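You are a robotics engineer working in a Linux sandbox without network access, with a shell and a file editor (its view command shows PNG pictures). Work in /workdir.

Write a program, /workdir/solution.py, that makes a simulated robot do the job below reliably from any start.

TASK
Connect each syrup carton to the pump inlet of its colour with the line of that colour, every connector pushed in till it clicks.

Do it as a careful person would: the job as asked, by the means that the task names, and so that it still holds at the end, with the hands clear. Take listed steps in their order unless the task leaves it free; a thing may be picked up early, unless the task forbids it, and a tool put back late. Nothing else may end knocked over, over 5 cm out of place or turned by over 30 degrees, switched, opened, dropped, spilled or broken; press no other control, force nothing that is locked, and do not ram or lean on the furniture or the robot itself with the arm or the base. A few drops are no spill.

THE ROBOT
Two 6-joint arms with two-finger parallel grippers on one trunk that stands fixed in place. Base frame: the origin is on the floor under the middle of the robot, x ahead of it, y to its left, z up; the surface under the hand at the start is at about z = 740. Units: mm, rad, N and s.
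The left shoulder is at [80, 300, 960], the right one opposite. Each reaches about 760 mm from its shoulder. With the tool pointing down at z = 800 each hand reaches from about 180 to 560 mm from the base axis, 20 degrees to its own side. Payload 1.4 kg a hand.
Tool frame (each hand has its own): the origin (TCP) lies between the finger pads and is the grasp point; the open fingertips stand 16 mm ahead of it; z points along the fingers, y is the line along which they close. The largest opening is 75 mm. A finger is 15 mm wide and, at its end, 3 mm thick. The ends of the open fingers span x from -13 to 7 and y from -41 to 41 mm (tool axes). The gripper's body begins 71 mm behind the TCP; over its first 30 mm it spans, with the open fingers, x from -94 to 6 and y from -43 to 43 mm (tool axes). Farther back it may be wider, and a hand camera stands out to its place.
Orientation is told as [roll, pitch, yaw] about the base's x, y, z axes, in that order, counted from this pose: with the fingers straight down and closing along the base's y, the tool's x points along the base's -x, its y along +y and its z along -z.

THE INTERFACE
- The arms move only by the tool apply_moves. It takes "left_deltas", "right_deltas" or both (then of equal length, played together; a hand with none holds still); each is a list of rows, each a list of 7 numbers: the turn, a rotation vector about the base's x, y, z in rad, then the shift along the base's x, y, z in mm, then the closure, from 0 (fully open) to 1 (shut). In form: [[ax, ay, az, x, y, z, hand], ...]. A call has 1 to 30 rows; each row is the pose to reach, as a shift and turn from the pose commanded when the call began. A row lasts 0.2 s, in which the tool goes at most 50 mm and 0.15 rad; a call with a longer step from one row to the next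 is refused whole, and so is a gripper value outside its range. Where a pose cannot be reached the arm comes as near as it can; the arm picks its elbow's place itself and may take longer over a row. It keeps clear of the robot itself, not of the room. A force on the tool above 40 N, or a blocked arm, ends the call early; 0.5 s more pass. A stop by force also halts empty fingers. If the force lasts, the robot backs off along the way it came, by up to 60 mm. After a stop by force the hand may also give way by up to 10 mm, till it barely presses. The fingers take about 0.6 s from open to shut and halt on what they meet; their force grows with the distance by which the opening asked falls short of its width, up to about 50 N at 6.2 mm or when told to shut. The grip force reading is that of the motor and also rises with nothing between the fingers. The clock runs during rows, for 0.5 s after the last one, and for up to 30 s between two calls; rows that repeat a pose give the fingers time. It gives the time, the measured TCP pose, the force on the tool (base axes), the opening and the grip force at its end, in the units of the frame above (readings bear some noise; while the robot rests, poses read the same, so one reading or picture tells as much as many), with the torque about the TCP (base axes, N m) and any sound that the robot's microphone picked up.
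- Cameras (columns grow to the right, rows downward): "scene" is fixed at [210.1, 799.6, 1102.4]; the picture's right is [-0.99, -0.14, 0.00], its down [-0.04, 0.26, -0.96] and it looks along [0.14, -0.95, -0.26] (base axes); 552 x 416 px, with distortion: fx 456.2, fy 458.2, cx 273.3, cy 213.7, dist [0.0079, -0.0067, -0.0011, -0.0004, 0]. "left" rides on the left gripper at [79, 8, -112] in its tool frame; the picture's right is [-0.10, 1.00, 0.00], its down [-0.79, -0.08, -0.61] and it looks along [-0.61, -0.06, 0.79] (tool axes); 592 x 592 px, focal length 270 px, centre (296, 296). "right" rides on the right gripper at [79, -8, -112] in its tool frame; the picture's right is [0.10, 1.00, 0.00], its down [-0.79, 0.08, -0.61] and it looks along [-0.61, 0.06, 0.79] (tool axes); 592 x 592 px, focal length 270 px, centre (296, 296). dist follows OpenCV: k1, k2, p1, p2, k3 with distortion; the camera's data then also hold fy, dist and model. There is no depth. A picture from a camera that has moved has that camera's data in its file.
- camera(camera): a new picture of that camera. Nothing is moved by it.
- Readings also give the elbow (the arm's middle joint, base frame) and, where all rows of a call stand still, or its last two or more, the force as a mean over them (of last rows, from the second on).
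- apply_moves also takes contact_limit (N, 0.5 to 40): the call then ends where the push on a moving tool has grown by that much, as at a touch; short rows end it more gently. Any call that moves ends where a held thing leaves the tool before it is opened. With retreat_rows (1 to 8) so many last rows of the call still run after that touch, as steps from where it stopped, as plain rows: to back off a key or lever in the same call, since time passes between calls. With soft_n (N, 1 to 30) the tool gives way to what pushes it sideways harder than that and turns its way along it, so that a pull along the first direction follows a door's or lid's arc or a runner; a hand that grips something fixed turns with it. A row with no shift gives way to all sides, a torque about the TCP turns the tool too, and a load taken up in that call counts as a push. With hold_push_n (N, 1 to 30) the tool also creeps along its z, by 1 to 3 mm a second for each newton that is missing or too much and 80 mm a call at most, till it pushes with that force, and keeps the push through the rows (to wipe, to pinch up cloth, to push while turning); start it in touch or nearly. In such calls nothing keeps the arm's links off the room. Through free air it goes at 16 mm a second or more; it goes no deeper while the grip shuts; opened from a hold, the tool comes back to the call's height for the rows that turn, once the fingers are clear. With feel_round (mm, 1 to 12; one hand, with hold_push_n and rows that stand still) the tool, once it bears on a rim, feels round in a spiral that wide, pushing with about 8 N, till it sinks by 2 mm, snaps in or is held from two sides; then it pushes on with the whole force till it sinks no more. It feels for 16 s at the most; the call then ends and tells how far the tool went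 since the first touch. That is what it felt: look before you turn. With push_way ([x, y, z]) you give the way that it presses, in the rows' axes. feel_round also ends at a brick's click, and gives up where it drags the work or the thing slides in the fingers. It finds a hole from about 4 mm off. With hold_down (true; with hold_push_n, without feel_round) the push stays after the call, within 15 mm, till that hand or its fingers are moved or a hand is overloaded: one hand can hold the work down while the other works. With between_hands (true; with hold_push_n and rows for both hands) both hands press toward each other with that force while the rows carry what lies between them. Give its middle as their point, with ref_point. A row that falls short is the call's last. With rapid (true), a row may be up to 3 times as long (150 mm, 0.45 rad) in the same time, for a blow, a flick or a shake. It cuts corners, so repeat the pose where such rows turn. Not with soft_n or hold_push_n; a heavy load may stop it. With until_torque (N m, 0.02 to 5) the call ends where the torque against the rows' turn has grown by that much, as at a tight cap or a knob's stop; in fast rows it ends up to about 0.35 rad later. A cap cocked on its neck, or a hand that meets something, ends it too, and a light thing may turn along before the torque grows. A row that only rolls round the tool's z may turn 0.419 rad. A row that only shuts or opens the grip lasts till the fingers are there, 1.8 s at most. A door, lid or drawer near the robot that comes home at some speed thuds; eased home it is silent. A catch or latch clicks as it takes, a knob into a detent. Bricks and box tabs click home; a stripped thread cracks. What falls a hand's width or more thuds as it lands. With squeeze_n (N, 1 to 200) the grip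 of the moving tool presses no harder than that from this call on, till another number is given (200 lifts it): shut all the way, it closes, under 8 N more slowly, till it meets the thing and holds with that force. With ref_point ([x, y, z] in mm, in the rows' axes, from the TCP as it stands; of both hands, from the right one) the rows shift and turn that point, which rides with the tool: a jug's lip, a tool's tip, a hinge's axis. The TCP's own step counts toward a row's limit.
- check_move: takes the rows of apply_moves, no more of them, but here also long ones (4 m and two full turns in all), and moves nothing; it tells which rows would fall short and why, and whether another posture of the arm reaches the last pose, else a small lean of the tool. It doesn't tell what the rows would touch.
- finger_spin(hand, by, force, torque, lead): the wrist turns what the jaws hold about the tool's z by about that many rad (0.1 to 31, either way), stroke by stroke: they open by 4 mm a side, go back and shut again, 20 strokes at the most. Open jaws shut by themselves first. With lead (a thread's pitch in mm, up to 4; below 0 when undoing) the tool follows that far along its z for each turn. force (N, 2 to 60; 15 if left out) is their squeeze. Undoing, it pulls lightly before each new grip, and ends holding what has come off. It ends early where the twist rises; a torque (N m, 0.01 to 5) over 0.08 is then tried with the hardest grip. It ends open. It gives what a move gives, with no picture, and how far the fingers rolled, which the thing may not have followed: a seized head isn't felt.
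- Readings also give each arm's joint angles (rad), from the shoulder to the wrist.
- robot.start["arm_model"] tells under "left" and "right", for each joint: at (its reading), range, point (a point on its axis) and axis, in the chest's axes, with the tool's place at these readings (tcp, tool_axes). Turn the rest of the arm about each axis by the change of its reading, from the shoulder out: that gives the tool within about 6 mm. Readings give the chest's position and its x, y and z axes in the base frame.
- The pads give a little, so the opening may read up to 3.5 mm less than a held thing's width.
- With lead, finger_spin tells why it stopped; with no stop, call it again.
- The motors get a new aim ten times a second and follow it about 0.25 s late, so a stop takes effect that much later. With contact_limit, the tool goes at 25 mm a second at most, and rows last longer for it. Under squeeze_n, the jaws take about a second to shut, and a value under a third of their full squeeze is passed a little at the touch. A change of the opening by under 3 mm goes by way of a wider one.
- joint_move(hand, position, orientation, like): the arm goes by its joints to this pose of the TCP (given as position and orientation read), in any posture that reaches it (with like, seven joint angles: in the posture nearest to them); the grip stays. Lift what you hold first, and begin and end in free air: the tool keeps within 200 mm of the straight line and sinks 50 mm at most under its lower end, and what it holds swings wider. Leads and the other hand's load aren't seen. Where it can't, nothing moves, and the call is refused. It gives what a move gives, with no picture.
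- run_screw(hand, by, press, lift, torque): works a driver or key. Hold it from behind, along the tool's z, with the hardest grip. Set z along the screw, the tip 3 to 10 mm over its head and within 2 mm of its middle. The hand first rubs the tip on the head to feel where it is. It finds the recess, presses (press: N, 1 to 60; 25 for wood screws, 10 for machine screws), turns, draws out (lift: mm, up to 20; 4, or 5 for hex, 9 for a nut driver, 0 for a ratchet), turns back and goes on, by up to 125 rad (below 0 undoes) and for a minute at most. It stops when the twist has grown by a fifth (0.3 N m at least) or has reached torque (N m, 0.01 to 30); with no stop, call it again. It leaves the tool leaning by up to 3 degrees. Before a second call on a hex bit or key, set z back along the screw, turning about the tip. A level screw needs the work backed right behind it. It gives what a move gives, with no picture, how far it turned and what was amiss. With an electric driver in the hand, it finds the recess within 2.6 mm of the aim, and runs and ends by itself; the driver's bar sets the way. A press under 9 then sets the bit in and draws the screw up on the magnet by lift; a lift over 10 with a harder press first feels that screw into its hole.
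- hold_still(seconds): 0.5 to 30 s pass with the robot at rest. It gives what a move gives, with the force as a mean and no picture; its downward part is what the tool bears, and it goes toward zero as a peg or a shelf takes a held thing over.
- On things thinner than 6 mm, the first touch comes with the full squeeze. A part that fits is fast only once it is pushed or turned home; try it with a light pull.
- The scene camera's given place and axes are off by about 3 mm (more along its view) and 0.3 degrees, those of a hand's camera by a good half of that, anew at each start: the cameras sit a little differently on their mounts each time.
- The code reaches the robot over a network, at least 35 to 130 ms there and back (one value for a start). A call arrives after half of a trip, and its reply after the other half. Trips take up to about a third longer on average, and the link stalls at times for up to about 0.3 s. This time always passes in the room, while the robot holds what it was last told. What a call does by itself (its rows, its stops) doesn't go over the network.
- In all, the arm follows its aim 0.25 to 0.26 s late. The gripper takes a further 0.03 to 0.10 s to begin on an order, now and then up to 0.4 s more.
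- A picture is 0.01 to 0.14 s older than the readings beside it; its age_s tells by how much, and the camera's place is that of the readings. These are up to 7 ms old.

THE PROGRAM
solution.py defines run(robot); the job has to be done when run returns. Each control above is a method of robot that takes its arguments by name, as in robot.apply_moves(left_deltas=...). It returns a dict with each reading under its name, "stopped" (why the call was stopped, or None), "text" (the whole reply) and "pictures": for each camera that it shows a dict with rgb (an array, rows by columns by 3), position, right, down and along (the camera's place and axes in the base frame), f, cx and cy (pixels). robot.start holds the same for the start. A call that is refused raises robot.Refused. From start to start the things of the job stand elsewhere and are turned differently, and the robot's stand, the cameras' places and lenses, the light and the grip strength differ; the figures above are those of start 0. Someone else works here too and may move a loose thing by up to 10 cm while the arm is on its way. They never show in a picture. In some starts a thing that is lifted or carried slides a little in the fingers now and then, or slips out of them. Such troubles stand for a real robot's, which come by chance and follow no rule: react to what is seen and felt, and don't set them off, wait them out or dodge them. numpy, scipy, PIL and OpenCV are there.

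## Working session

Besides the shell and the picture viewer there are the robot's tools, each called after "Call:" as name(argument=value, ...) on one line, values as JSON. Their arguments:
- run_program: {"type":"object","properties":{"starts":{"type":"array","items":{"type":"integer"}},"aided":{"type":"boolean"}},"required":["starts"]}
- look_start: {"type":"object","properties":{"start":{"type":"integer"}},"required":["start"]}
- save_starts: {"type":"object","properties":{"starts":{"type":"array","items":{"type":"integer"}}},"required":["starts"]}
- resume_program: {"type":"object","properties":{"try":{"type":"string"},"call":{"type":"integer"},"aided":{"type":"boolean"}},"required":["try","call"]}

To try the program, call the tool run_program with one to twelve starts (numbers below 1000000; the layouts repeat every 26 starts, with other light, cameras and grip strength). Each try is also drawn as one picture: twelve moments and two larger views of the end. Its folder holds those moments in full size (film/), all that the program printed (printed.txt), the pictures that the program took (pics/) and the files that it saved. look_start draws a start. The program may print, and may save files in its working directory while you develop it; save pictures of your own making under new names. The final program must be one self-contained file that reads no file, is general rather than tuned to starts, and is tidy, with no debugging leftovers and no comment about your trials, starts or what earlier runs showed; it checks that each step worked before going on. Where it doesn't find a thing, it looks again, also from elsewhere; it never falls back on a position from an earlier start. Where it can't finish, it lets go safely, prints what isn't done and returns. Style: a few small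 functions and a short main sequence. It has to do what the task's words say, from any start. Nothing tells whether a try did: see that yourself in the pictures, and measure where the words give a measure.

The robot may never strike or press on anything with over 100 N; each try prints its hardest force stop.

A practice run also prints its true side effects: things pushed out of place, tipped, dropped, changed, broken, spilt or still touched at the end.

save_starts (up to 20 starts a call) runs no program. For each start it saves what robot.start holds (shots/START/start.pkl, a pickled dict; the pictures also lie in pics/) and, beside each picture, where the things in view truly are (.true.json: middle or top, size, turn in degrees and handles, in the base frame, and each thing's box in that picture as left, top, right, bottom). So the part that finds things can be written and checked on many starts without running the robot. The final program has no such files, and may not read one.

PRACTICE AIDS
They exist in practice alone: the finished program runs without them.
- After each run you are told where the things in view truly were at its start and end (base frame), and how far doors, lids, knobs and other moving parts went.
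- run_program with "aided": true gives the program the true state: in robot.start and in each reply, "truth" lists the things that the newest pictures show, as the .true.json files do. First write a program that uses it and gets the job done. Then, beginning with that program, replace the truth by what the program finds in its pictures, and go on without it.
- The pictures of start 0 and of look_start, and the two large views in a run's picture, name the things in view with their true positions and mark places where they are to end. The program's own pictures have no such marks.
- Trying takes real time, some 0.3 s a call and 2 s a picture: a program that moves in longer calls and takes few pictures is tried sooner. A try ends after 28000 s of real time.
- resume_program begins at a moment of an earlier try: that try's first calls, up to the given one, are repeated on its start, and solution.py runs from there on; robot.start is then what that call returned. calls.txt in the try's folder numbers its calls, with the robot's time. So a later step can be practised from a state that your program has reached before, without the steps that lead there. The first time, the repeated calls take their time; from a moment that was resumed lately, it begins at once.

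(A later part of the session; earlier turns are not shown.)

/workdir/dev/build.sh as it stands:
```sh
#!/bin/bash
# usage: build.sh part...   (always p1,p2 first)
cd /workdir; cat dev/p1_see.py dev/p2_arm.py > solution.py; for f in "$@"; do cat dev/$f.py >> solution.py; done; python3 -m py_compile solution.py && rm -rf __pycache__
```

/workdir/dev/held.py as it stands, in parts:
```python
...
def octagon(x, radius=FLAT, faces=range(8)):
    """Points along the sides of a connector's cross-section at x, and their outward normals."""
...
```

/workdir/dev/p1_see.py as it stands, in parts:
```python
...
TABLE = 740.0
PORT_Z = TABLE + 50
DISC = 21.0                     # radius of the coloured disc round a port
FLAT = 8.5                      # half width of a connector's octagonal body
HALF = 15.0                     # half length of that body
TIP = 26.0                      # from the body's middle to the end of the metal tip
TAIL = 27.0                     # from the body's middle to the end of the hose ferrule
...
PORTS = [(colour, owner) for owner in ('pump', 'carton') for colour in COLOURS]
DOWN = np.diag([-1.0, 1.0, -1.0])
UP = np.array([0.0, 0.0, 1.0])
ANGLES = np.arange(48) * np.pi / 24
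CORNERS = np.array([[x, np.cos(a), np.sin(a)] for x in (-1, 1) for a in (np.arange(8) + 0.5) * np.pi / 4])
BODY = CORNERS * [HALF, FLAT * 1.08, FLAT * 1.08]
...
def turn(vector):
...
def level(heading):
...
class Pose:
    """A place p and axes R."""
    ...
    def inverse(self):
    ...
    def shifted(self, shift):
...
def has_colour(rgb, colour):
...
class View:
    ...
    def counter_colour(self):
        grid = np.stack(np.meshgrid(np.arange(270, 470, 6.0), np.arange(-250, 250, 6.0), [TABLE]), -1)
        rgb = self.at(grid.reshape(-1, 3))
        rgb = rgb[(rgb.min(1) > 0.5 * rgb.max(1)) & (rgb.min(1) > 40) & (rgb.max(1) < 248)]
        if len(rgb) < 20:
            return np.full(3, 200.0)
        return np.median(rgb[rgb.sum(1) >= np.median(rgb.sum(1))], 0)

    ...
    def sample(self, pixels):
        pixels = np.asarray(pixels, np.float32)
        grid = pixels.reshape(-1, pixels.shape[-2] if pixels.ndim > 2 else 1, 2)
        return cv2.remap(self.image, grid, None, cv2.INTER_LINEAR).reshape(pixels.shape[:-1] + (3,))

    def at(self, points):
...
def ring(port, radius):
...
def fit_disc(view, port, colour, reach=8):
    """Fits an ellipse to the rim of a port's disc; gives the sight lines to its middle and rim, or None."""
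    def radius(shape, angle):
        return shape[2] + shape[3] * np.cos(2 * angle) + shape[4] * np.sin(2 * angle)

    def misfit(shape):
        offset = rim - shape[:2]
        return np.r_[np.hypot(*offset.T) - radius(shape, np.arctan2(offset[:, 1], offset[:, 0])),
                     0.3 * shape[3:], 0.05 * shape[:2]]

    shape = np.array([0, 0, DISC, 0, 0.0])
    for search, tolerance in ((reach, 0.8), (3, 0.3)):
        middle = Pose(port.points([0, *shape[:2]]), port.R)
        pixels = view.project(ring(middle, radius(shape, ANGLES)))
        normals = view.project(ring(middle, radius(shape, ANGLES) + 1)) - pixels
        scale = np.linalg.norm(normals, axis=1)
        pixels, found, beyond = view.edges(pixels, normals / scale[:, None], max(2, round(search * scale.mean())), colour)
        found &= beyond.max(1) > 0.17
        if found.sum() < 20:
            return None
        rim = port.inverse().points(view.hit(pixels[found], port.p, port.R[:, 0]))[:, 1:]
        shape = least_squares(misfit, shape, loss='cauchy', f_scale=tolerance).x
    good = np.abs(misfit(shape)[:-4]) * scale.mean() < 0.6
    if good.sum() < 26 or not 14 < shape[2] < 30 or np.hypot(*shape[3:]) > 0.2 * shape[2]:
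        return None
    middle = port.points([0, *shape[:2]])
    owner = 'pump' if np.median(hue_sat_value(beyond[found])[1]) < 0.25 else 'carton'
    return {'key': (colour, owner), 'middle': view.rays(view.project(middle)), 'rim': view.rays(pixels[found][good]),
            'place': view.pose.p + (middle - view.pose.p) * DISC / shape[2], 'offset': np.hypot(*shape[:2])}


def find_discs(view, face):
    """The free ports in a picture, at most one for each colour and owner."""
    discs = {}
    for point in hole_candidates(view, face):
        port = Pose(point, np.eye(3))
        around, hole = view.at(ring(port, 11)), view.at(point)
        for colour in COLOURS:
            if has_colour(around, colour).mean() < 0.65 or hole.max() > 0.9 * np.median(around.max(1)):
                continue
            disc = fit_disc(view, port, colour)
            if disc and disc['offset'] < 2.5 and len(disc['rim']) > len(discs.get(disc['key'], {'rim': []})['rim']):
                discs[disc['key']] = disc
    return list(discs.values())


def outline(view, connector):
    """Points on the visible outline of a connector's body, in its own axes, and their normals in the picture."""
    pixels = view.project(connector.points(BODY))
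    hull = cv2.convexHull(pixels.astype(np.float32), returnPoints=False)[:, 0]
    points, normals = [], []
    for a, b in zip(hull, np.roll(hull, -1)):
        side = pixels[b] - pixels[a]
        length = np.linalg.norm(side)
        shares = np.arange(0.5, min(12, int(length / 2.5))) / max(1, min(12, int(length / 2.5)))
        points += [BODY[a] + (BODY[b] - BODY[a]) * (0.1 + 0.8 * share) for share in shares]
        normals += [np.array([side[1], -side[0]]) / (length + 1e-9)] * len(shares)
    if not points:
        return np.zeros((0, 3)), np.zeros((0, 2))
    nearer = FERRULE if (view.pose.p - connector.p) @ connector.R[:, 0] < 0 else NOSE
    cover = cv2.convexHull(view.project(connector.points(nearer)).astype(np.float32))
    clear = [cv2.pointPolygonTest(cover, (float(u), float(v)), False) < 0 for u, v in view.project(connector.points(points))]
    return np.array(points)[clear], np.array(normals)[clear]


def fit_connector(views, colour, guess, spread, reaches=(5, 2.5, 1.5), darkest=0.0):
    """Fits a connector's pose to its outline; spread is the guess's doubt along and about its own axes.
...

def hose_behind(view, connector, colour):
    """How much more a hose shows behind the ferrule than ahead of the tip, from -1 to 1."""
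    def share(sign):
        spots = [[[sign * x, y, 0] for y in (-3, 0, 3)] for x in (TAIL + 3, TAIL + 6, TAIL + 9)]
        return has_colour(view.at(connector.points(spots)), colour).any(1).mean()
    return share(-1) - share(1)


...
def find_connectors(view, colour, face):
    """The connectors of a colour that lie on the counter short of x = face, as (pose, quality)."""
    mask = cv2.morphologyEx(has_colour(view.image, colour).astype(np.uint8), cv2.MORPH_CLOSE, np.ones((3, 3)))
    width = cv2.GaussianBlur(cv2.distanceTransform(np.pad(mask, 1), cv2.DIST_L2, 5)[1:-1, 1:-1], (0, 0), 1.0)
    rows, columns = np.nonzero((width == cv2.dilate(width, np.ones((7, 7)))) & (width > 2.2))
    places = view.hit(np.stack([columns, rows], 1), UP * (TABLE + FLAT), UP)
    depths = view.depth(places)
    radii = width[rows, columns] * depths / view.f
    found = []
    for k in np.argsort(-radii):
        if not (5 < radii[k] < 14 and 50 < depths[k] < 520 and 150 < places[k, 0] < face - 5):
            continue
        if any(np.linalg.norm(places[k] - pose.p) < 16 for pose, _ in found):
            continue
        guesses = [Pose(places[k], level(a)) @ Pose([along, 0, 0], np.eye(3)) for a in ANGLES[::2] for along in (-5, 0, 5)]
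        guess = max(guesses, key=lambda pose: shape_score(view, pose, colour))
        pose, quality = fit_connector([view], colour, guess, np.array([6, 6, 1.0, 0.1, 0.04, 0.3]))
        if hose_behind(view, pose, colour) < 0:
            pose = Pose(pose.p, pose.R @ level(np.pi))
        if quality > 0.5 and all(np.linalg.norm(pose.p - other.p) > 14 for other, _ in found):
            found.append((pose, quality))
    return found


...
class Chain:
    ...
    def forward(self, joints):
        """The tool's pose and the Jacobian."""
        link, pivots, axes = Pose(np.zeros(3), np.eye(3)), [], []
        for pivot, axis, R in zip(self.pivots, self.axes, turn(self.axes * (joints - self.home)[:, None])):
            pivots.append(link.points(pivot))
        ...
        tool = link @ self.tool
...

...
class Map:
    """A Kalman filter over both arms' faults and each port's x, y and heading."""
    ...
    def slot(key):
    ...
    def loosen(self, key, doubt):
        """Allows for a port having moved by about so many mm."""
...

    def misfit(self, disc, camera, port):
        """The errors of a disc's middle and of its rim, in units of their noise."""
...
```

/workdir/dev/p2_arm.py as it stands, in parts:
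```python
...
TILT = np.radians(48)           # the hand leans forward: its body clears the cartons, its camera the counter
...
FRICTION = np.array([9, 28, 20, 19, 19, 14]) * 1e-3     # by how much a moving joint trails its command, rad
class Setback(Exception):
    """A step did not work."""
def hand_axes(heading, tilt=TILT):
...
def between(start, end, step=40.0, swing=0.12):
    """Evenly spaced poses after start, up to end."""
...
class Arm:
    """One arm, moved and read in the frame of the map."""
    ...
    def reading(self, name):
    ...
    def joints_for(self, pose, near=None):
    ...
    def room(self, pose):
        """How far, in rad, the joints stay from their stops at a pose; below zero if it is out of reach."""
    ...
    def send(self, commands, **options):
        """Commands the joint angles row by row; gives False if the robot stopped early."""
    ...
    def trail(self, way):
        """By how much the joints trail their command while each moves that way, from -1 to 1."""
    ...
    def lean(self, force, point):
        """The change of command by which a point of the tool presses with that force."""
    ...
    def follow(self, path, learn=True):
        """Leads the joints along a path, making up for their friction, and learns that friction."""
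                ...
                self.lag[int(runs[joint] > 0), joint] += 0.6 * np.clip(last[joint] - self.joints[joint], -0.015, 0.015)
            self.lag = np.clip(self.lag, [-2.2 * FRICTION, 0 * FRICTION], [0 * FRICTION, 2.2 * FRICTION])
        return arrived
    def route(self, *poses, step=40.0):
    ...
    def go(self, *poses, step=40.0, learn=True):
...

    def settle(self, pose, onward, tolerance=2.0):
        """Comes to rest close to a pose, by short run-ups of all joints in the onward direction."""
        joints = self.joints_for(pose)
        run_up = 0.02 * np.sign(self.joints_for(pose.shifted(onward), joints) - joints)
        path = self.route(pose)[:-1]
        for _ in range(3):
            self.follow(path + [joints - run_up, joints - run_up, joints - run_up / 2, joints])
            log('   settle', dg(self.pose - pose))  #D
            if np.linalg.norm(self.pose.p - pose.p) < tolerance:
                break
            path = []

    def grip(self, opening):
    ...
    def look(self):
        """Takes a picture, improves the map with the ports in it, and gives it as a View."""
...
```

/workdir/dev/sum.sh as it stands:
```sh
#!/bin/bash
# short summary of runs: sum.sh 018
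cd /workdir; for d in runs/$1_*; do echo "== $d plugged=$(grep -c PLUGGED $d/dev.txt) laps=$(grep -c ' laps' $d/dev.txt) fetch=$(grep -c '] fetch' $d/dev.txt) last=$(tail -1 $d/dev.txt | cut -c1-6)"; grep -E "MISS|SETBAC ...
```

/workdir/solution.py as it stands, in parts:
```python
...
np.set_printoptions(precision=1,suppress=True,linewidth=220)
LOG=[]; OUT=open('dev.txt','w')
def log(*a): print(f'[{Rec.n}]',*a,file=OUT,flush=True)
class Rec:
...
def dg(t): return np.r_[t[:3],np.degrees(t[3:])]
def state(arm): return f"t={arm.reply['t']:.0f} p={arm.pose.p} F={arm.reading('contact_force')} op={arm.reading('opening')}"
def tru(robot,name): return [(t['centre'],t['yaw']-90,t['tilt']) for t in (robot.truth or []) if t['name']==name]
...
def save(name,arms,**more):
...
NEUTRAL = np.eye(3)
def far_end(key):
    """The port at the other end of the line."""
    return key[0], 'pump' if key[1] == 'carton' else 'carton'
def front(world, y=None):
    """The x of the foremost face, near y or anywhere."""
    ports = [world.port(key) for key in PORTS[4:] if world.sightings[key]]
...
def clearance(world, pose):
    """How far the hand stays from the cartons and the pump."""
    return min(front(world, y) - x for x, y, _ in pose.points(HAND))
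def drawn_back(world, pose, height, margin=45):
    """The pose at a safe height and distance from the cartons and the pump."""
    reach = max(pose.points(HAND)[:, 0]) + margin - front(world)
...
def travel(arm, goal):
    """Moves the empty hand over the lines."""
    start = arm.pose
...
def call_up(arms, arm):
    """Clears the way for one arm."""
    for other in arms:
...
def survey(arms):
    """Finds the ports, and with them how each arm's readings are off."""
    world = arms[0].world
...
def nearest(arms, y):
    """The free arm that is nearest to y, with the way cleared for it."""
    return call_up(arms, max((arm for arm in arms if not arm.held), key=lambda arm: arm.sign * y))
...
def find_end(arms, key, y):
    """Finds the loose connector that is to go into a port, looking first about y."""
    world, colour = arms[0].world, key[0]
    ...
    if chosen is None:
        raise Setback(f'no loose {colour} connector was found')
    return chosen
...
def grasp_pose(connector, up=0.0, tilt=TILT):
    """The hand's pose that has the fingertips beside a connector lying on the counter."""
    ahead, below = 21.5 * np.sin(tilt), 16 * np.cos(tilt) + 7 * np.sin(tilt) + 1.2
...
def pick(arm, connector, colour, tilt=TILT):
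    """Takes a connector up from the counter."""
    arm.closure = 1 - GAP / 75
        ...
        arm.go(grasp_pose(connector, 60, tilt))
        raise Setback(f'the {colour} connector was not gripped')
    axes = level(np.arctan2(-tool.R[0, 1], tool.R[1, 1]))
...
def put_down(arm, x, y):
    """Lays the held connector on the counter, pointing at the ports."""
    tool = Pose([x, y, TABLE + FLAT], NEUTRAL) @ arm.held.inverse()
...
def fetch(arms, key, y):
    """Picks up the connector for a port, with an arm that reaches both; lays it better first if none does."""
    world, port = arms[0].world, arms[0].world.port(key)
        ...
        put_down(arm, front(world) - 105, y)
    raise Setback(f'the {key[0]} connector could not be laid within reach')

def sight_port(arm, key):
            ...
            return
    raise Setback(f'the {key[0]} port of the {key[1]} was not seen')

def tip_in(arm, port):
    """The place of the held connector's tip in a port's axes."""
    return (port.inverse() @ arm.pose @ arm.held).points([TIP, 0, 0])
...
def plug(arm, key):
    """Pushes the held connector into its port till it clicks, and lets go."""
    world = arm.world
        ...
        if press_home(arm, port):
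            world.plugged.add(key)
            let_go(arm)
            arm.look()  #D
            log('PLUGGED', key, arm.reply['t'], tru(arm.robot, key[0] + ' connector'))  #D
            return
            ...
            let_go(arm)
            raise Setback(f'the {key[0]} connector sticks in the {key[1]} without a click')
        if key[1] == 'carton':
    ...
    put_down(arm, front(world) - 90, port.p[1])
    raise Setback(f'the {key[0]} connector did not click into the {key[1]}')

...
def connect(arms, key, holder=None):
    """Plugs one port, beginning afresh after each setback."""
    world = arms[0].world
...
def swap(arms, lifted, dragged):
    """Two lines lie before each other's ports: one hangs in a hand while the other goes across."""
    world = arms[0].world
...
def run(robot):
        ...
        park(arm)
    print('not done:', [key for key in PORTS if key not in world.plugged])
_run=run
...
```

```bash
cd /workdir; cp dev/p3_job.py dev/p3_old.py; python3 - <<'E'
s=open('dev/p1_see.py').read()
s=s.replace("""    if good.sum() < 26 or not""","""    if good.sum() < 45 or not""")
s=s.replace("""        if found.sum() < 20:
            return None""","""        if found.sum() < 36:
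            return None""")
s=s.replace('''"""Fits an ellipse to the rim of a port's disc; gives the sight lines to its middle and rim, or None."""''','''"""Fits an ellipse to a port's disc; gives the sight lines to its middle and rim, or None if it is partly hidden."""''')
s=s.replace("DISC = 21.0                     # radius of the coloured disc round a port\n","DISC = 21.0                     # radius of the coloured disc round a port\nHOLE = 5.0                      # radius of its mouth\n")
s=s.replace("UP = np.array([0.0, 0.0, 1.0])\n","UP = np.array([0.0, 0.0, 1.0])\nNEUTRAL = np.eye(3)\n")
s=s.replace('''def outline(view, connector):''','''def grid(steps, counts):
    """All combinations of up to so many steps to either side."""
    axes = [np.arange(-count, count + 1) * step for step, count in zip(steps, counts)]
    return np.stack(np.meshgrid(*axes), -1).reshape(-1, len(axes))


def find_hole(view, port, colour):
    """The port shifted along its face to where its mouth is seen close by, or None."""
    shifts = grid((0, 0.25, 0.25), (0, 24, 24)) @ port.R.T
    inner, outer = (view.at(ring(port, HOLE + step)[::2] + shifts[:, None]) for step in (-1.0, 1.0))
    contrast = np.ptp(outer, axis=2) - np.ptp(inner, axis=2)
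    best = np.argmax(np.sqrt(np.maximum(contrast, 0)).mean(1))
    found = port.shifted(shifts[best])
    around, within = view.at(ring(found, HOLE + 2)), view.at(ring(found, HOLE - 2.5))
    clear = has_colour(around, colour) & (np.ptp(within, axis=1) < 0.4 * np.ptp(around, axis=1))
    return found if clear.mean() > 0.65 else None


def outline(view, connector):''')
s=s.replace('''def hose_behind(view''','''def octagon(x, radius, faces):
    """Points along some sides of a connector's cross-section at x, and their outward normals."""
    normals = np.array([[[0, np.sin(k * np.pi / 4), np.cos(k * np.pi / 4)]] * 5 for k in faces])
    along = np.cross(normals, [1, 0, 0]) * np.linspace(-0.33, 0.33, 5)[:, None]
    return [x, 0, 0] + radius * (normals + along), normals


def fit_held(view, guess):
    """Finds the connector between the fingers, seen from behind; gives its pose and how clear its edges are."""
    points, normals = map(np.vstack, zip(octagon(0, FLAT - 0.2, range(8)), octagon(2 * HALF, FLAT - 0.2, range(-1, 2)),
                                         octagon(HALF - TAIL, 4.1, range(-2, 3))))
    probes = np.stack([points - 0.45 * normals, points + 0.45 * normals])
    rear, best = guess @ Pose([-HALF, 0, 0], NEUTRAL), np.zeros(3)
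    for steps, counts in (((0.5, 0.5, 0.035), (7, 16, 6)), ((0.15, 0.15, 0.008), (4, 4, 5))):
        changes = best + grid(steps, counts)        # sideways, up, nose down
        shifts = np.pad(changes[:, :2], ((0, 0), (1, 0)))[:, None, None, None]
        places = rear.points(np.einsum('cij,wskj->cwski', turn(changes[:, 2:] * [0, 1, 0]), probes) + shifts)
        light = np.log(view.at(places.reshape(len(changes), -1, 3)) + 0.06).reshape(places.shape)
        clarity = np.tanh(2 * np.linalg.norm(np.median(light[:, 0] - light[:, 1], 2), axis=2)).mean(1)
        winner = np.argmax(clarity - 0.02 * np.linalg.norm(changes / [3, 2, 0.05], axis=1))
        best = changes[winner]
    return rear @ Pose([0, *best[:2]], turn([0, best[2], 0])) @ Pose([HALF, 0, 0], NEUTRAL), clarity[winner]


def hose_behind(view''')
s=s.replace("""        grid = np.stack(np.meshgrid(np.arange(270, 470, 6.0), np.arange(-250, 250, 6.0), [TABLE]), -1)
        rgb = self.at(grid.reshape(-1, 3))""","""        rgb = self.at([370, 0, TABLE] + grid((6, 6, 0), (16, 41, 0)))""")
s=s.replace("""        grid = pixels.reshape(-1, pixels.shape[-2] if pixels.ndim > 2 else 1, 2)
        return cv2.remap(self.image, grid, None""","""        rows = pixels.reshape(-1, pixels.shape[-2] if pixels.ndim > 2 else 1, 2)
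        return cv2.remap(self.image, rows, None""")
s=s.replace('''    def misfit(self, disc, camera, port):''','''    def middle(self):
        """The y of the pump's middle."""
        return np.mean([self.port(key).p[1] for key in PORTS[:4]])

    def place(self, key, port):
        """Notes where a carton's port has got to."""
        if key[1] == 'carton':
            self.loosen(key, 3)
            self.mean[self.slot(key)] = *port.p[:2], port.heading

    def misfit(self, disc, camera, port):''')
s=s.replace("Pose(point, np.eye(3))","Pose(point, NEUTRAL)").replace("Pose([along, 0, 0], np.eye(3))","Pose([along, 0, 0], NEUTRAL)").replace("Pose(np.zeros(3), np.eye(3))","Pose(np.zeros(3), NEUTRAL)")
open('dev/p1_see.py','w').write(s)

s=open('dev/p2_arm.py').read()
s=s.replace("self.lag = np.clip(self.lag, [-2.2 * FRICTION, 0 * FRICTION], [0 * FRICTION, 2.2 * FRICTION])","self.lag = np.clip(self.lag, np.outer([-3, -0.7], FRICTION), np.outer([0.7, 3], FRICTION))")
s=s.replace('''    def settle(self, pose, onward, tolerance=2.0):
        """Comes to rest close to a pose, by short run-ups of all joints in the onward direction."""
        joints = self.joints_for(pose)
        run_up = 0.02 * np.sign(self.joints_for(pose.shifted(onward), joints) - joints)
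        path = self.route(pose)[:-1]
        for _ in range(3):
            self.follow(path + [joints - run_up, joints - run_up, joints - run_up / 2, joints])
            log('   settle', dg(self.pose - pose))  #D
            if np.linalg.norm(self.pose.p - pose.p) < tolerance:
                break
            path = []
''','''    def settle(self, pose, onward, tolerance):
        """Comes to rest in line with a pose, by short run-ups of all joints in the onward direction; gives the miss."""
        joints = self.joints_for(pose)
        run_up = 0.02 * np.sign(self.joints_for(pose.shifted(onward), joints) - joints)
        path = self.route(pose)[:-1]
        for _ in range(4):
            self.follow(path + [joints - run_up, joints - run_up, joints - run_up / 2, joints])
            log('   settle', dg(self.pose - pose))  #D
            path, miss = [], np.linalg.norm(np.cross(self.pose.p - pose.p, onward))
            if miss < tolerance:
                break
        return miss
''')
open('dev/p2_arm.py','w').write(s)
E
cat > dev/p3_job.py <<'E'


# ---------------------------------------------------------------- looking about

GAP = 36.0                      # opening with which a connector is taken and let go
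CARRY = TABLE + 100             # height at which a held connector clears the plugged ones
HANG = TABLE + 390              # height at which a line hangs clear of the counter
HAND = np.array([[x, side * y, z] for x, y, z in ((-13, 22, 16), (-94, 43, -71), (-94, 43, -101)) for side in (-1, 1)])


def far_end(key):
    """The port at the other end of the line."""
    return key[0], 'pump' if key[1] == 'carton' else 'carton'


def outward(world, key):
    """The side of its far end that a port is on: 1 for left, -1 for right."""
    return np.sign(world.port(key).p[1] - world.port(far_end(key)).p[1])


def front(world, y=None):
    """The x of the foremost face, near y or anywhere."""
    ports = [world.port(key) for key in PORTS[4:] if world.sightings[key]]
    return min([world.face()] + [port.p[0] - 50 * abs(np.sin(port.heading)) for port in ports
                                 if y is None or abs(port.p[1] - y) < 55])


def clearance(world, pose):
    """How far the hand stays from the cartons and the pump."""
    return min(front(world, y) - x for x, y, _ in pose.points(HAND))


def drawn_back(world, pose, height, margin=45):
    """The pose at a safe height and distance from the cartons and the pump."""
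    reach = max(pose.points(HAND)[:, 0]) + margin - front(world)
    return pose.shifted([-max(reach, 0), 0, max(height - pose.p[2], 0)])


def travel(arm, goal):
    """Moves the empty hand over the lines."""
    start = arm.pose
    if np.linalg.norm((goal - start)[:3]) > 15:
        stops = [drawn_back(arm.world, pose, TABLE + 130) for pose in (start, goal)]
        arm.go(*[stop for stop, end in zip(stops, (start, goal)) if np.linalg.norm(stop.p - end.p) > 5], goal)


def park(arm):
    travel(arm, Pose([300, arm.sign * 400, 1000], hand_axes(0, 0.3)))


def call_up(arms, arm):
    """Clears the way for one arm."""
    for other in arms:
        if other is not arm and not other.held:
            park(other)
    return arm


def nearest(arms, y):
    """The free arm that is nearest to y, with the way cleared for it."""
    return call_up(arms, max((arm for arm in arms if not arm.held), key=lambda arm: arm.sign * y))


def look_from(arm, x, y, z=TABLE + 150, tilt=0.5):
    y = arm.sign * max(arm.sign * y, -150)
    heading = 0.5 * np.arctan2(y - arm.sign * 300, 500)
    travel(arm, Pose([np.clip(x, 300, front(arm.world) - 95), y, z], hand_axes(heading, tilt)))
    return arm.look()


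def survey(arms):
    """Finds the ports, and with them how each arm's readings are off."""
    world = arms[0].world
    for arm in arms:
        call_up(arms, arm)
        for x, y, z, heading, tilt in ((330, 230, 950, 0, 0.45), (350, -20, 880, 0.3, 0.65), (380, 150, 830, -0.3, TILT)):
            arm.go(Pose([x, arm.sign * y, z], hand_axes(arm.sign * heading, tilt)))
            arm.look()
    for y in (300, -300, 100, -100, 420, -420):
        if not all(world.sightings.values()):
            look_from(nearest(arms, y), 380, y, TABLE + 120, 0.65)
    log('ports', [(key[0][:3] + key[1][0], world.port(key).p[:2].round().tolist(), round(np.degrees(world.port(key).heading)), world.sightings[key]) for key in PORTS])  #D
    if not all(world.sightings.values()):
        raise Setback('not all the ports were found')


def loose_ends(view, colour, world):
    """The loose connectors of a colour in a picture, each with a mark for how well it was seen."""
    found = find_connectors(view, colour, world.face())
    log('  found', colour, [(c.p[:2].round().tolist(), round(np.degrees(c.heading)), round(float(q), 2)) for c, q in found])  #D
    return [(pose, quality - max(0, np.linalg.norm(pose.p - view.pose.p) - 270) / 300) for pose, quality in found
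            if pose.p[0] < front(world, pose.p[1]) - 7 and abs(pose.p[1] - world.middle()) < 440]


def find_end(arms, key, y):
    """Finds the loose connector that is to go into a port, looking first about y."""
    world, colour = arms[0].world, key[0]
    wanted = 2 - sum(other[0] == colour for other in world.plugged)
    seen, chosen, spot, closer = [], None, (world.face() - 130, y), 0
    shifts = [-90, 90, -220, 220, -380, 380, -540, 540]
    while spot:
        arm = nearest(arms, spot[1])
        seen += loose_ends(look_from(arm, *spot), colour, world)
        ends = []
        for pose, mark in sorted(seen, key=lambda item: -item[1]):
            if len(ends) < wanted and all(np.linalg.norm(pose.p - other.p) > 16 for other, _ in ends):
                ends.append((pose, mark))
        if ends:
            left = level(np.clip(np.mean([pose.heading for pose, _ in ends]), -0.8, 0.8))[:, 1]
            chosen = max(ends, key=lambda item: outward(world, key) * (item[0].p @ left))[0]
        if ends and min(mark for _, mark in ends) < 0.7 and closer < 2:
            doubtful = min(ends, key=lambda item: item[1])[0]
            spot, closer = (doubtful.p[0] - 25, doubtful.p[1] + (25, -45)[closer]), closer + 1
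        elif len(ends) < wanted and shifts and (not ends or len(shifts) > 4):
            spot = (345, np.clip(y + shifts.pop(0), -480, 480))
        else:
            spot = None
    if chosen is None:
        raise Setback(f'no loose {colour} connector was found')
    world.lines[colour] = np.mean([pose.p[1] for pose, _ in ends])
    return chosen


# ---------------------------------------------------------------- handling a connector

def grasp_pose(connector, up=0.0, tilt=TILT):
    """The hand's pose that has the fingertips beside a connector lying on the counter."""
    ahead, below = 21.5 * np.sin(tilt), 16 * np.cos(tilt) + 7 * np.sin(tilt) + 1.2
    place = connector.p - level(connector.heading)[:, 0] * ahead
    return Pose([*place[:2], TABLE + below + up], hand_axes(connector.heading, tilt))


def touch_down(arm, pose):
    path = arm.route(pose, step=8)
    arm.follow(path, learn=False)
    arm.send([path[-1] + arm.trail(arm.way) + arm.lean(-UP, np.array([7, 0, 16]))] * 2)


def carry(arm, *poses):
    """Moves a held connector stage by stage; goes back a stage and gives up if its line is caught."""
    for pose in poses:
        for stage in between(arm.pose, pose, 110, 1.0):
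            before = arm.pose
            arm.go(stage, step=25)
            log('   carry', (arm.pose.p - stage.p), stage.p)  #D
            if np.linalg.norm(arm.pose.p - stage.p) > 20:
                arm.go(before, step=25)
                raise Setback(f'the {arm.colour} line is caught')


def pick(arm, connector, colour, tilt):
    """Takes a connector up from the counter."""
    arm.closure = 1 - GAP / 75
    travel(arm, grasp_pose(connector, 60, tilt))
    closer, quality = fit_connector([arm.look()], colour, connector, np.array([6, 6, 1.0, 0.1, 0.04, 0.15]))
    log('  prefit', closer.p - connector.p, round(np.degrees(closer.heading - connector.heading)), round(quality, 2))  #D
    if quality < 0.25:
        raise Setback(f'the {colour} connector is not where it was seen')
    if quality > 0.6:
        connector = closer
    arm.settle(grasp_pose(connector, 24, tilt), -UP, 2.5)
    touch_down(arm, grasp_pose(connector, -1, tilt))
    arm.grip(0)
    tool = arm.pose
    log('  shut', dg(tool - grasp_pose(connector, 0, tilt)), state(arm))  #D
    if not 13.5 < arm.reading('opening') < 19:
        arm.grip(GAP)
        arm.go(grasp_pose(connector, 60, tilt))
        raise Setback(f'the {colour} connector was not gripped')
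    axes = level(np.arctan2(-tool.R[0, 1], tool.R[1, 1]))
    place = tool.p + axes[:, 0] * ((connector.p - tool.p) @ axes[:, 0])
    arm.held, arm.colour = tool.inverse() @ Pose([*place[:2], TABLE + FLAT], axes), colour
    arm.go(tool.shifted(UP * 30), drawn_back(arm.world, tool, CARRY), step=20)


def let_go(arm):
    arm.held = None
    arm.grip(GAP)
    tool = arm.pose
    arm.go(tool.shifted(UP * 15 - 25 * tool.R[:, 2]), drawn_back(arm.world, tool, CARRY + 20), step=20)


def put_down(arm, x, y):
    """Lays the held connector on the counter, pointing at the ports."""
    tool = Pose([x, y, TABLE + FLAT], NEUTRAL) @ arm.held.inverse()
    arm.go(drawn_back(arm.world, arm.pose, CARRY), tool.shifted(UP * 70), tool.shifted(UP * 20), step=30)
    touch_down(arm, tool)
    arm.world.lines[arm.colour] = y
    let_go(arm)


def grasps(arms, connector, port):
    """The free arms and tilts of the hand with which a connector can be taken, best first."""
    free = sorted((arm for arm in arms if not arm.held), key=lambda arm: -arm.sign * port.p[1])
    choices = [(arm, tilt) for tilt in (TILT, 0.5, 0.25, 0.0) for arm in free
               if clearance(arm.world, grasp_pose(connector, 0, tilt)) > 6
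               and min(arm.room(grasp_pose(connector, up, tilt)) for up in (0, 60)) > 0.06]
    if not choices:
        raise Setback('a connector is out of reach')
    return choices


def fetch(arms, key):
    """Picks up the connector for a port, with an arm that reaches both; lays it better first if none does."""
    world, port = arms[0].world, arms[0].world.port(key)
    for _ in range(4):
        connector = find_end(arms, key, world.lines[key[0]])
        choices = grasps(arms, connector, port)
        fit = [(arm, tilt) for arm, tilt in choices if tilt == TILT and arm.room(Pose(port.points([-20, 0, 9]), hand_axes(0))) > 0.15]
        arm, tilt = (fit or choices)[0]
        log('fetch', key, arm.side, round(tilt, 2), bool(fit), connector.p - [world.face(), world.middle(), 0], round(np.degrees(connector.heading)))  #D
        pick(call_up(arms, arm), connector, key[0], tilt)
        if fit:
            return arm
        put_down(arm, front(world) - 105, connector.p[1] + np.clip(port.p[1] - connector.p[1], -60, 60) * (tilt == TILT))
    raise Setback(f'the {key[0]} connector could not be laid within reach')


def hang(arm, y):
    """Lifts the held line clear of the counter and takes it to y."""
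    start = arm.pose.p[1]
    stops = ((start, TABLE + 210), (arm.sign * max(arm.sign * start, 50), HANG), (y, HANG))
    arm.go(*[Pose([410, y, z], hand_axes(0)) for y, z in stops], step=25)


def land(arm, free, held):
    """Lowers a hanging line so that its free end comes to lie at one y; the hand ends at the other."""
    x, y = front(arm.world), free + 45 * np.sign(held - free)
    arm.go(Pose([x - 20, y, HANG], hand_axes(0)), step=20)
    stops = ((x - 20, y, HANG - 60), (x - 50, (y + held) / 2, TABLE + 220), (x - 110, held, TABLE + 120))
    arm.go(*[Pose(stop, hand_axes(0)) for stop in stops], step=25)
    arm.world.lines[arm.colour] = free


# ---------------------------------------------------------------- plugging in

SPOTS = [(0, 0), (0, -2.2), (0, 2.2), (2, 1), (-2, -1), (2, -1), (-2, 1)]       # tried in turn for the hole, mm


def tip_in(arm, port):
    """The place of the held connector's tip in a port's axes."""
    return (port.inverse() @ arm.pose @ arm.held).points([TIP, 0, 0])


def presenting(arm, port, tip):
    """The hand's pose that has the connector in line with a port, its tip at that place in the port's axes."""
    tilt = np.arctan2(arm.held.R[2, 0], -arm.held.R[2, 2])
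    excess = tilt - np.clip(tilt, TILT - 0.03, TILT + 0.04)
    return port @ Pose(tip, turn([0, excess, 0])) @ Pose([-TIP, 0, 0], NEUTRAL) @ arm.held.inverse()


def look_at_held(arm):
    """Takes a picture and notes how the connector now sits in the fingers."""
    view = arm.look()
    connector, clarity = fit_held(view, view.tool @ arm.held)
    log('  held', dg(connector - view.tool @ arm.held), round(clarity, 2), [d['key'][0][:3] + d['key'][1][0] for d in view.discs])  #D
    if clarity > 0.55:
        arm.held = view.tool.inverse() @ connector
    return view


def sight_port(arm, key):
    """Carries the connector before its port and looks at the mouth through the fingers; gives the port's pose."""
    world = arm.world
    for aside, height in ((45, 0), (60, 0), (20, 40)):
        over = presenting(arm, world.port(key), [-40, -outward(world, key) * aside, 0])
        carry(arm, drawn_back(world, arm.pose, CARRY), drawn_back(world, over, CARRY + height))
        look_at_held(arm)
        port = world.port(key)
        peek = presenting(arm, port, [-28, -2.5 * arm.sign, -14])
        arm.go(drawn_back(world, peek, CARRY), peek.shifted(-8 * port.R[:, 0]), step=20)
        arm.settle(peek, port.R[:, 0], 2.5)
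        view = look_at_held(arm)
        port = find_hole(view, world.port(key), key[0])
        log('  hole', port and port.p - world.port(key).p, world.port(key).p, round(np.degrees(world.port(key).heading), 1))  #D
        if port:
            return arm.pose @ view.tool.inverse() @ port
    raise Setback(f'the {key[0]} port of the {key[1]} was not seen')


def pushes(arm, port, forces, lead=2.0):
    """Pushes the tip along a port with one force after the other; gives how far it went."""
    start = tip_in(arm, port)
    joints = arm.joints_for(presenting(arm, port, start + [lead, 0, 0])) + arm.trail(0)
    raised = [port.R @ turn([0, -0.005 * max(force - 18, 0), 0])[:, 0] for force in forces]
    arm.send([joints + arm.lean(way * force, arm.held.points([TIP, 0, 0])) for way, force in zip(raised, forces)])
    log('  push', max(forces), tip_in(arm, port), dg(arm.pose - presenting(arm, port, [0, 0, 0]))[3:], arm.reading('contact_force'))  #D
    return tip_in(arm, port)[0] - start[0]


def seat(arm, port):
    """Sets the tip against the port at one spot after another, till it sinks in under a light push."""
    face = 0.0
    for spot in SPOTS:
        if arm.settle(presenting(arm, port, [face - 6, *spot]), port.R[:, 0], 0.9) > 4:
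            raise Setback(f'the {arm.colour} line holds the hand back')
        for depth in face + np.arange(3, 20, 4):
            arm.follow(arm.route(presenting(arm, port, [depth, *spot]), step=2), learn=False)
            face = tip_in(arm, port)[0]
            log('  at face', tip_in(arm, port))  #D
            if face < depth - 2:
                break
        if pushes(arm, port, (6, 9, 12, 12, 12, 12)) > 4.5 or arm.clicked:
            return True
        arm.go(presenting(arm, port, [face - 1, *spot]), presenting(arm, port, [face - 8, *spot]), step=4, learn=False)
    return False


def press_home(arm, port):
    """Pushes ever harder, following a carton that gives way; tells whether the connector clicked."""
    forces = [19, 22, 25, 28]
    for _ in range(9):
        if arm.clicked or not forces:
            break
        if pushes(arm, port, [forces[0] - 4] + forces[:1] * 4 + [9, 9]) < 4:
            forces.pop(0)
    pushes(arm, port, (0, 0), -2)
    return arm.clicked


def plug(arm, key):
    """Pushes the held connector into its port till it clicks, and lets go."""
    world = arm.world
    for _ in range(2):
        port = sight_port(arm, key)
        arm.clicked = False
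        if seat(arm, port) and press_home(arm, port):
            world.place(key, arm.pose @ arm.held @ Pose([HALF, 0, 0], NEUTRAL))
            world.plugged.add(key)
            let_go(arm)
            log('PLUGGED', key, arm.reply['t'], tru(arm.robot, key[0] + ' connector'))  #D
            return
        log('MISS', key, tru(arm.robot, key[0] + ' connector'))  #D
        tip = tip_in(arm, port)
        arm.go(presenting(arm, port, tip - [22, 0, 0]), step=5, learn=False)
        if tip_in(arm, port)[0] > tip[0] - 10:
            let_go(arm)
            raise Setback(f'the {key[0]} connector sticks in the {key[1]} without a click')
    raise Setback(f'the {key[0]} connector did not click into the {key[1]}')


# ---------------------------------------------------------------- the job

def recover(arms, colour, setback):
    """Reports a setback and lays down what is held of that line."""
    print(setback)
    log('SETBACK', setback)  #D
    for arm in arms:
        if arm.held and arm.reading('opening') < 10:
            let_go(arm)
        elif arm.held and arm.colour == colour:
            put_down(arm, front(arm.world) - 100, arm.pose.p[1])


def connect(arms, key, holder=None):
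    """Plugs one port, beginning afresh after each setback."""
    for _ in range(4):
        try:
            arm, holder = holder or fetch(arms, key), None
            return plug(arm, key)
        except Setback as setback:
            recover(arms, key[0], setback)


def lay_aside(arms, colour):
    """Lays an outer line before its carton, so that the inner line will not come to lie on it."""
    world, key = arms[0].world, (colour, 'carton')
    y, out = world.port(key).p[1], outward(world, key)
    for _ in range(3):
        try:
            inner = find_end(arms, far_end(key), world.lines[colour])
            log('aside', colour, inner.p - [world.face(), world.middle(), 0], round(np.degrees(inner.heading)), tru(arms[0].robot, colour + ' connector'))  #D
            if out * (inner.p[1] - y) > -80:
                return
            connector = find_end(arms, key, world.lines[colour])
            arm, tilt = grasps(arms, connector, world.port(key))[0]
            pick(call_up(arms, arm), connector, colour, tilt)
            carry(arm, Pose([front(world) - 100, y + out * 45, CARRY + 20], hand_axes(0)))
            hang(arm, y)
            land(arm, y - out * 45, y + out * 55)
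            put_down(arm, front(world) - 95, y + out * 25)
            world.lines[colour] = y - out * 20
        except Setback as setback:
            recover(arms, colour, setback)


def swap(arms, lifted, dragged):
    """Two lines lie before each other's ports: one hangs in a hand while the other goes across."""
    world = arms[0].world
    y, out = world.port(lifted).p[1], outward(world, lifted)
    for _ in range(3):
        try:
            arm = fetch(arms, lifted)
            hang(arm, y + out * 90)
            log('hang', state(arm))  #D
            if dragged not in world.plugged:
                connect(arms, dragged)
            land(call_up(arms, arm), y - out * 95, y)
            return connect(arms, lifted, arm)
        except Setback as setback:
            recover(arms, lifted[0], setback)


def run(robot):
    robot = Rec(robot)  #D
    world = Map()
    arms = [Arm(robot, side, world) for side in ('left', 'right')]
    survey(arms)
    world.lines = {colour: world.middle() + y for colour, y in (('red', 230), ('orange', 80), ('green', -70), ('yellow', -240))}
    for colour in ('red', 'yellow'):
        lay_aside(arms, colour)
    save('s1', arms)  #D
    inner = [('orange', 'carton'), ('green', 'carton')]
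    swap(arms, *(inner if world.middle() < 0 else inner[::-1]))
    for colour in ('orange', 'green'):
        connect(arms, (colour, 'pump'))
    save('s2', arms)  #D
    for colour in ('yellow', 'red'):
        lay_aside(arms, colour)
        connect(arms, (colour, 'pump'))
        connect(arms, (colour, 'carton'))
    for arm in arms:
        park(arm)
    print('not done:', [key for key in PORTS if key not in world.plugged])
E
python3 - <<'E'
s=open('/workdir/dev/p3_job.py').read()
s=s.replace("""            world.plugged.add(key)
""","""            world.plugged.add(key)
            y = port.p[1]
            world.lines[key[0]] = y + np.clip(world.port(far_end(key)).p[1] - y, -270, 270)
""")
open('/workdir/dev/p3_job.py','w').write(s)
E
dev/build.sh hook p3_job tail; python3 - <<'E'
exec(open('/workdir/solution.py').read().replace("OUT=open('dev.txt','w')","OUT=None"))
# check tilt formula
class A: pass
a=A(); c=Pose([400,0,748.5],NEUTRAL); a.held=grasp_pose(c).inverse()@c
print(np.degrees(np.arctan2(a.held.R[2,0],-a.held.R[2,2])))
port=Pose([482,0,790],NEUTRAL)
for pitch in (0,-0.12,0.12):
    a.held=grasp_pose(c).inverse()@Pose(c.p,turn([0,pitch,0])); t=presenting(a,port,[0,0,0]); print(pitch,np.degrees(np.arctan2(t.R[0,2],-t.R[2,2])),(t@a.held).points([TIP,0,0]))
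E
```

```text
48.00000000000001
0 48.00000000000001 [482.   0. 790.]
-0.12 46.28112661460753 [482.   0. 790.]
0.12 50.291831180523296 [482.   0. 790.]
```

Call:
run_program(starts=[0,1,19], aided=true)

```text
start 0: the program ran to its end; ended at 692 s after 423 calls; force stops 0; side effects: none; picture: runs/019_start0/film.png
truly, at the start (base frame, mm): red syrup line middle [322.0, 296.0, 744.0]; red connector middle [432.0, 268.0, 748.0], turned 54.0 degrees; red connector middle [382.0, 200.0, 748.0], turned 54.0 degrees; green syrup line middle [308.0, -74.0, 744.0]; green connector middle [421.0, -86.0, 748.0], turned 62.0 degrees; green connector middle [382.0, -161.0, 748.0], turned 62.0 degrees; orange syrup line middle [262.0, 85.0, 744.0]; orange connector middle [365.0, 36.0, 748.0], turned 86.0 degrees; orange connector middle [370.0, 120.0, 748.0], turned 86.0 degrees; yellow syrup line middle [257.0, -291.0, 744.0]; yellow connector middle [357.0, -345.0, 748.0], turned 83.0 degrees; yellow connector middle [367.0, -262.0, 748.0], turned 83.0 degrees; cranberry syrup carton middle [551.0, 278.0, 820.0], turned -91.0 degrees; orange syrup carton middle [552.0, -203.0, 820.0], turned -90.0 degrees; napkin caddy middle [417.0, 482.0, 758.0], turned -90.0 degrees; lime syrup carton middle [552.0, 163.0, 820.0], turned -90.0 degrees
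truly, at the end (base frame, mm): red syrup line middle [383.0, 142.0, 777.0]; red connector middle [469.0, 277.0, 790.0], turned 91.0 degrees; red connector middle [468.0, 9.0, 790.0], turned 88.0 degrees; green syrup line middle [364.0, 115.0, 773.0]; green connector middle [468.0, 164.0, 790.0], turned 89.0 degrees; green connector middle [468.0, 64.0, 790.0], turned 89.0 degrees; orange syrup line middle [365.0, -156.0, 774.0]; orange connector middle [469.0, -203.0, 790.0], turned 90.0 degrees; orange connector middle [468.0, -104.0, 790.0], turned 91.0 degrees; yellow syrup line middle [382.0, -181.0, 777.0]; yellow connector middle [469.0, -314.0, 790.0], turned 88.0 degrees; yellow connector middle [468.0, -49.0, 790.0], turned 92.0 degrees; valve piston middle [377.0, -522.0, 768.0], turned 90.0 degrees; valve sleeve middle [272.0, -522.0, 760.0], turned 90.0 degrees; napkin caddy middle [417.0, 482.0, 758.0], turned -90.0 degrees; valve piston middle [377.0, -577.0, 768.0], turned 90.0 degrees
the red line holds the hand back
not done: []

start 1: the program ran to its end; ended at 878 s after 575 calls; force stops 0; side effects: none; picture: runs/019_start1/film.png
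truly, at the start (base frame, mm): red syrup line middle [277.0, 145.0, 743.0]; red connector middle [333.0, 244.0, 748.0], turned 129.0 degrees; red connector middle [386.0, 178.0, 748.0], turned 129.0 degrees; green syrup line middle [319.0, -45.0, 744.0]; green connector middle [428.0, -12.0, 748.0], turned 85.0 degrees; green connector middle [421.0, -96.0, 748.0], turned 85.0 degrees; orange syrup line middle [367.0, 28.0, 752.0]; orange connector middle [483.0, 46.0, 748.0], turned 122.0 degrees; orange connector middle [439.0, 117.0, 748.0], turned 121.0 degrees; yellow syrup line middle [311.0, -223.0, 744.0]; yellow connector middle [384.0, -310.0, 748.0], turned 62.0 degrees; yellow connector middle [424.0, -236.0, 748.0], turned 62.0 degrees; cranberry syrup carton middle [596.0, 288.0, 820.0], turned -87.0 degrees; napkin caddy middle [467.0, 482.0, 758.0], turned -90.0 degrees; lime syrup carton middle [586.0, 150.0, 820.0], turned -88.0 degrees; orange syrup carton middle [602.0, -203.0, 820.0], turned -90.0 degrees
truly, at the end (base frame, mm): red syrup line middle [437.0, 151.0, 781.0]; red connector middle [519.0, 291.0, 790.0], turned 91.0 degrees; red connector middle [518.0, 9.0, 790.0], turned 88.0 degrees; green syrup line middle [422.0, 163.0, 776.0]; green connector middle [511.0, 187.0, 790.0], turned 81.0 degrees; green connector middle [518.0, 65.0, 790.0], turned 88.0 degrees; orange syrup line middle [414.0, -177.0, 775.0]; orange connector middle [513.0, -216.0, 789.0], turned 95.0 degrees; orange connector middle [518.0, -104.0, 790.0], turned 92.0 degrees; yellow syrup line middle [432.0, -183.0, 781.0]; yellow connector middle [520.0, -314.0, 790.0], turned 89.0 degrees; yellow connector middle [518.0, -49.0, 790.0], turned 93.0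 degrees; valve sleeve middle [322.0, -522.0, 760.0], turned 90.0 degrees; valve piston middle [427.0, -522.0, 768.0], turned 90.0 degrees; valve sleeve middle [322.0, -577.0, 760.0], turned 90.0 degrees; napkin caddy middle [467.0, 482.0, 758.0], turned -90.0 degrees
the green connector did not click into the carton
the yellow line is caught
the red line is caught
not done: []

start 19: the program ran to its end; ended at 855 s after 578 calls; force stops 3, the hardest at 47 N; side effects: none; picture: runs/019_start19/film.png
truly, at the start (base frame, mm): red syrup line middle [278.0, 125.0, 744.0]; red connector middle [390.0, 142.0, 748.0], turned 77.0 degrees; red connector middle [371.0, 60.0, 748.0], turned 77.0 degrees; green syrup line middle [296.0, -159.0, 746.0]; green connector middle [417.0, -156.0, 748.0], turned 62.0 degrees; green connector middle [378.0, -231.0, 748.0], turned 63.0 degrees; orange syrup line middle [258.0, -52.0, 744.0]; orange connector middle [359.0, -102.0, 748.0], turned 86.0 degrees; orange connector middle [366.0, -18.0, 748.0], turned 85.0 degrees; yellow syrup line middle [283.0, -383.0, 744.0]; yellow connector middle [394.0, -404.0, 748.0], turned 101.0 degrees; yellow connector middle [378.0, -321.0, 748.0], turned 101.0 degrees; napkin caddy middle [417.0, 382.0, 758.0], turned -90.0 degrees; orange syrup carton middle [531.0, -293.0, 820.0], turned -87.0 degrees; cranberry syrup carton middle [527.0, 183.0, 820.0], turned -85.0 degrees; tonic syrup carton middle [538.0, -419.0, 820.0], turned -91.0 degrees
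truly, at the end (base frame, mm): red syrup line middle [273.0, 181.0, 754.0]; red connector middle [386.0, 210.0, 788.0], turned 87.0 degrees; red connector middle [367.0, 138.0, 748.0], turned 90.0 degrees; green syrup line middle [363.0, -3.0, 775.0]; green connector middle [469.0, 63.0, 790.0], turned 92.0 degrees; green connector middle [468.0, -36.0, 790.0], turned 90.0 degrees; orange syrup line middle [365.0, -248.0, 773.0]; orange connector middle [469.0, -290.0, 790.0], turned 92.0 degrees; orange connector middle [468.0, -204.0, 790.0], turned 89.0 degrees; yellow syrup line middle [230.0, -420.0, 741.0]; yellow connector middle [348.0, -436.0, 748.0], turned 102.0 degrees; yellow connector middle [309.0, -321.0, 748.0], turned 123.0 degrees; napkin caddy middle [417.0, 382.0, 758.0], turned -90.0 degrees; cranberry syrup carton middle [476.0, 207.0, 820.0], turned -91.0 degrees; tonic syrup carton middle [538.0, -419.0, 820.0], turned -91.0 degrees; orange syrup carton middle [553.0, -289.0, 820.0], turned -90.0 degrees
the orange connector was not gripped
the yellow connector was not gripped
the yellow connector was not gripped
the yellow connector was not gripped
the yellow connector was not gripped
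the yellow connector was not gripped
the yellow connector was not gripped
the yellow connector was not gripped
the yellow connector was not gripped
the red connector is not where it was seen
the red connector is not where it was seen
the red connector is not where it was seen
the red connector is not where it was seen
the red connector did not click into the carton
the red line is caught
the red line is caught
the red line is caught
not done: [('red', 'pump'), ('yellow', 'pump'), ('red', 'carton'), ('yellow', 'carton')]
```

```bash
cd /workdir; dev/sum.sh 019 150 10
```

```text
== runs/019_start0 plugged=8 laps=0 fetch=9 last=[422] 
[222]   >> apply_moves stopped in row 7 (right hand): the arm was blocked; the commanded pose is now the measured one []
[229]   >> apply_moves stopped in row 7 (right hand): the arm was blocked; the commanded pose is now the measured one []
[236]   >> apply_moves stopped in row 7 (right hand): the arm was blocked; the commanded pose is now the measured one []
[241]   >> apply_moves stopped in row 7 (right hand): the arm was blocked; the commanded pose is now the measured one []
[247]   >> apply_moves stopped in row 7 (right hand): the arm was blocked; the commanded pose is now the measured one []
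[308] SETBACK the red line holds the hand back
[382]   >> apply_moves stopped in row 7 (left hand): the arm was blocked; the commanded pose is now the measured one []
[390]   >> apply_moves stopped in row 7 (left hand): the arm was blocked; the commanded pose is now the measured one []
[395]   >> apply_moves stopped in row 7 (left hand): the arm was blocked; the commanded pose is now the measured one []
[400]   >> apply_moves stopped in row 7 (left hand): the arm was blocked; the commanded pose is now the measured one []
== runs/019_start1 plugged=8 laps=0 fetch=11 last=[574] 
[113] MISS ('green', 'carton') [([484.0, 146.0, 790.0], 3.0, 90), ([426.0, -10.0, 748.0], -39.0, 90)]
[131] MISS ('green', 'carton') [([513.0, 161.0, 790.0], 2.0, 90), ([432.0, -3.0, 748.0], -43.0, 90)]
[132] SETBACK the green connector did not click into the carton
[159]   >> apply_moves stopped in row 7 (left hand): the arm was blocked; the commanded pose is now the measured one []
[188]   >> apply_moves stopped in row 7 (right hand): the arm was blocked; the commanded pose is now the measured one []
[195]   >> apply_moves stopped in row 7 (right hand): the arm was blocked; the commanded pose is now the measured one []
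[323] SETBACK the yellow line is caught
[362]   >> apply_moves stopped in row 7 (right hand): the arm was blocked; the commanded pose is now the measured one []
[392]   >> apply_moves stopped in row 7 (right hand): the arm was blocked; the commanded pose is now the measured one []
[393] MISS ('yellow', 'carton') [([503.0, -315.0, 792.0], 0.0, 92), ([518.0, -49.0, 790.0], 3.0, 90)]
== runs/019_start19 plugged=4 laps=0 fetch=21 last=[578] 
[35]   >> apply_moves None ["left hand out of reach, approached as far as the arm can: row 2 (row 2: the arm would meet the robot's body; short by 12.
[36]   >> apply_moves stopped in row 4 (left hand): the force on the tool passed its limit at 47 N (the readings are from after the stop); the command
[85]   >> apply_moves stopped in row 1 (right hand): the force on the tool passed its limit at 40 N (the readings are from after the stop); the comman
[87] SETBACK the orange connector was not gripped
[234]   >> apply_moves None ["right hand out of reach, approached as far as the arm can: row 8 (row 8: the arm would meet the robot's body; short by 1
[236]   >> apply_moves None ["right hand out of reach, approached as far as the arm can: row 2 (row 2: the arm would meet the robot's body; short by 3
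[240]   >> apply_moves None ["right hand out of reach, approached as far as the arm can: row 12 (row 12: the arm would meet the robot's body; short by
[244] SETBACK the yellow connector was not gripped
[259] SETBACK the yellow connector was not gripped
[276] SETBACK the yellow connector was not gripped
```

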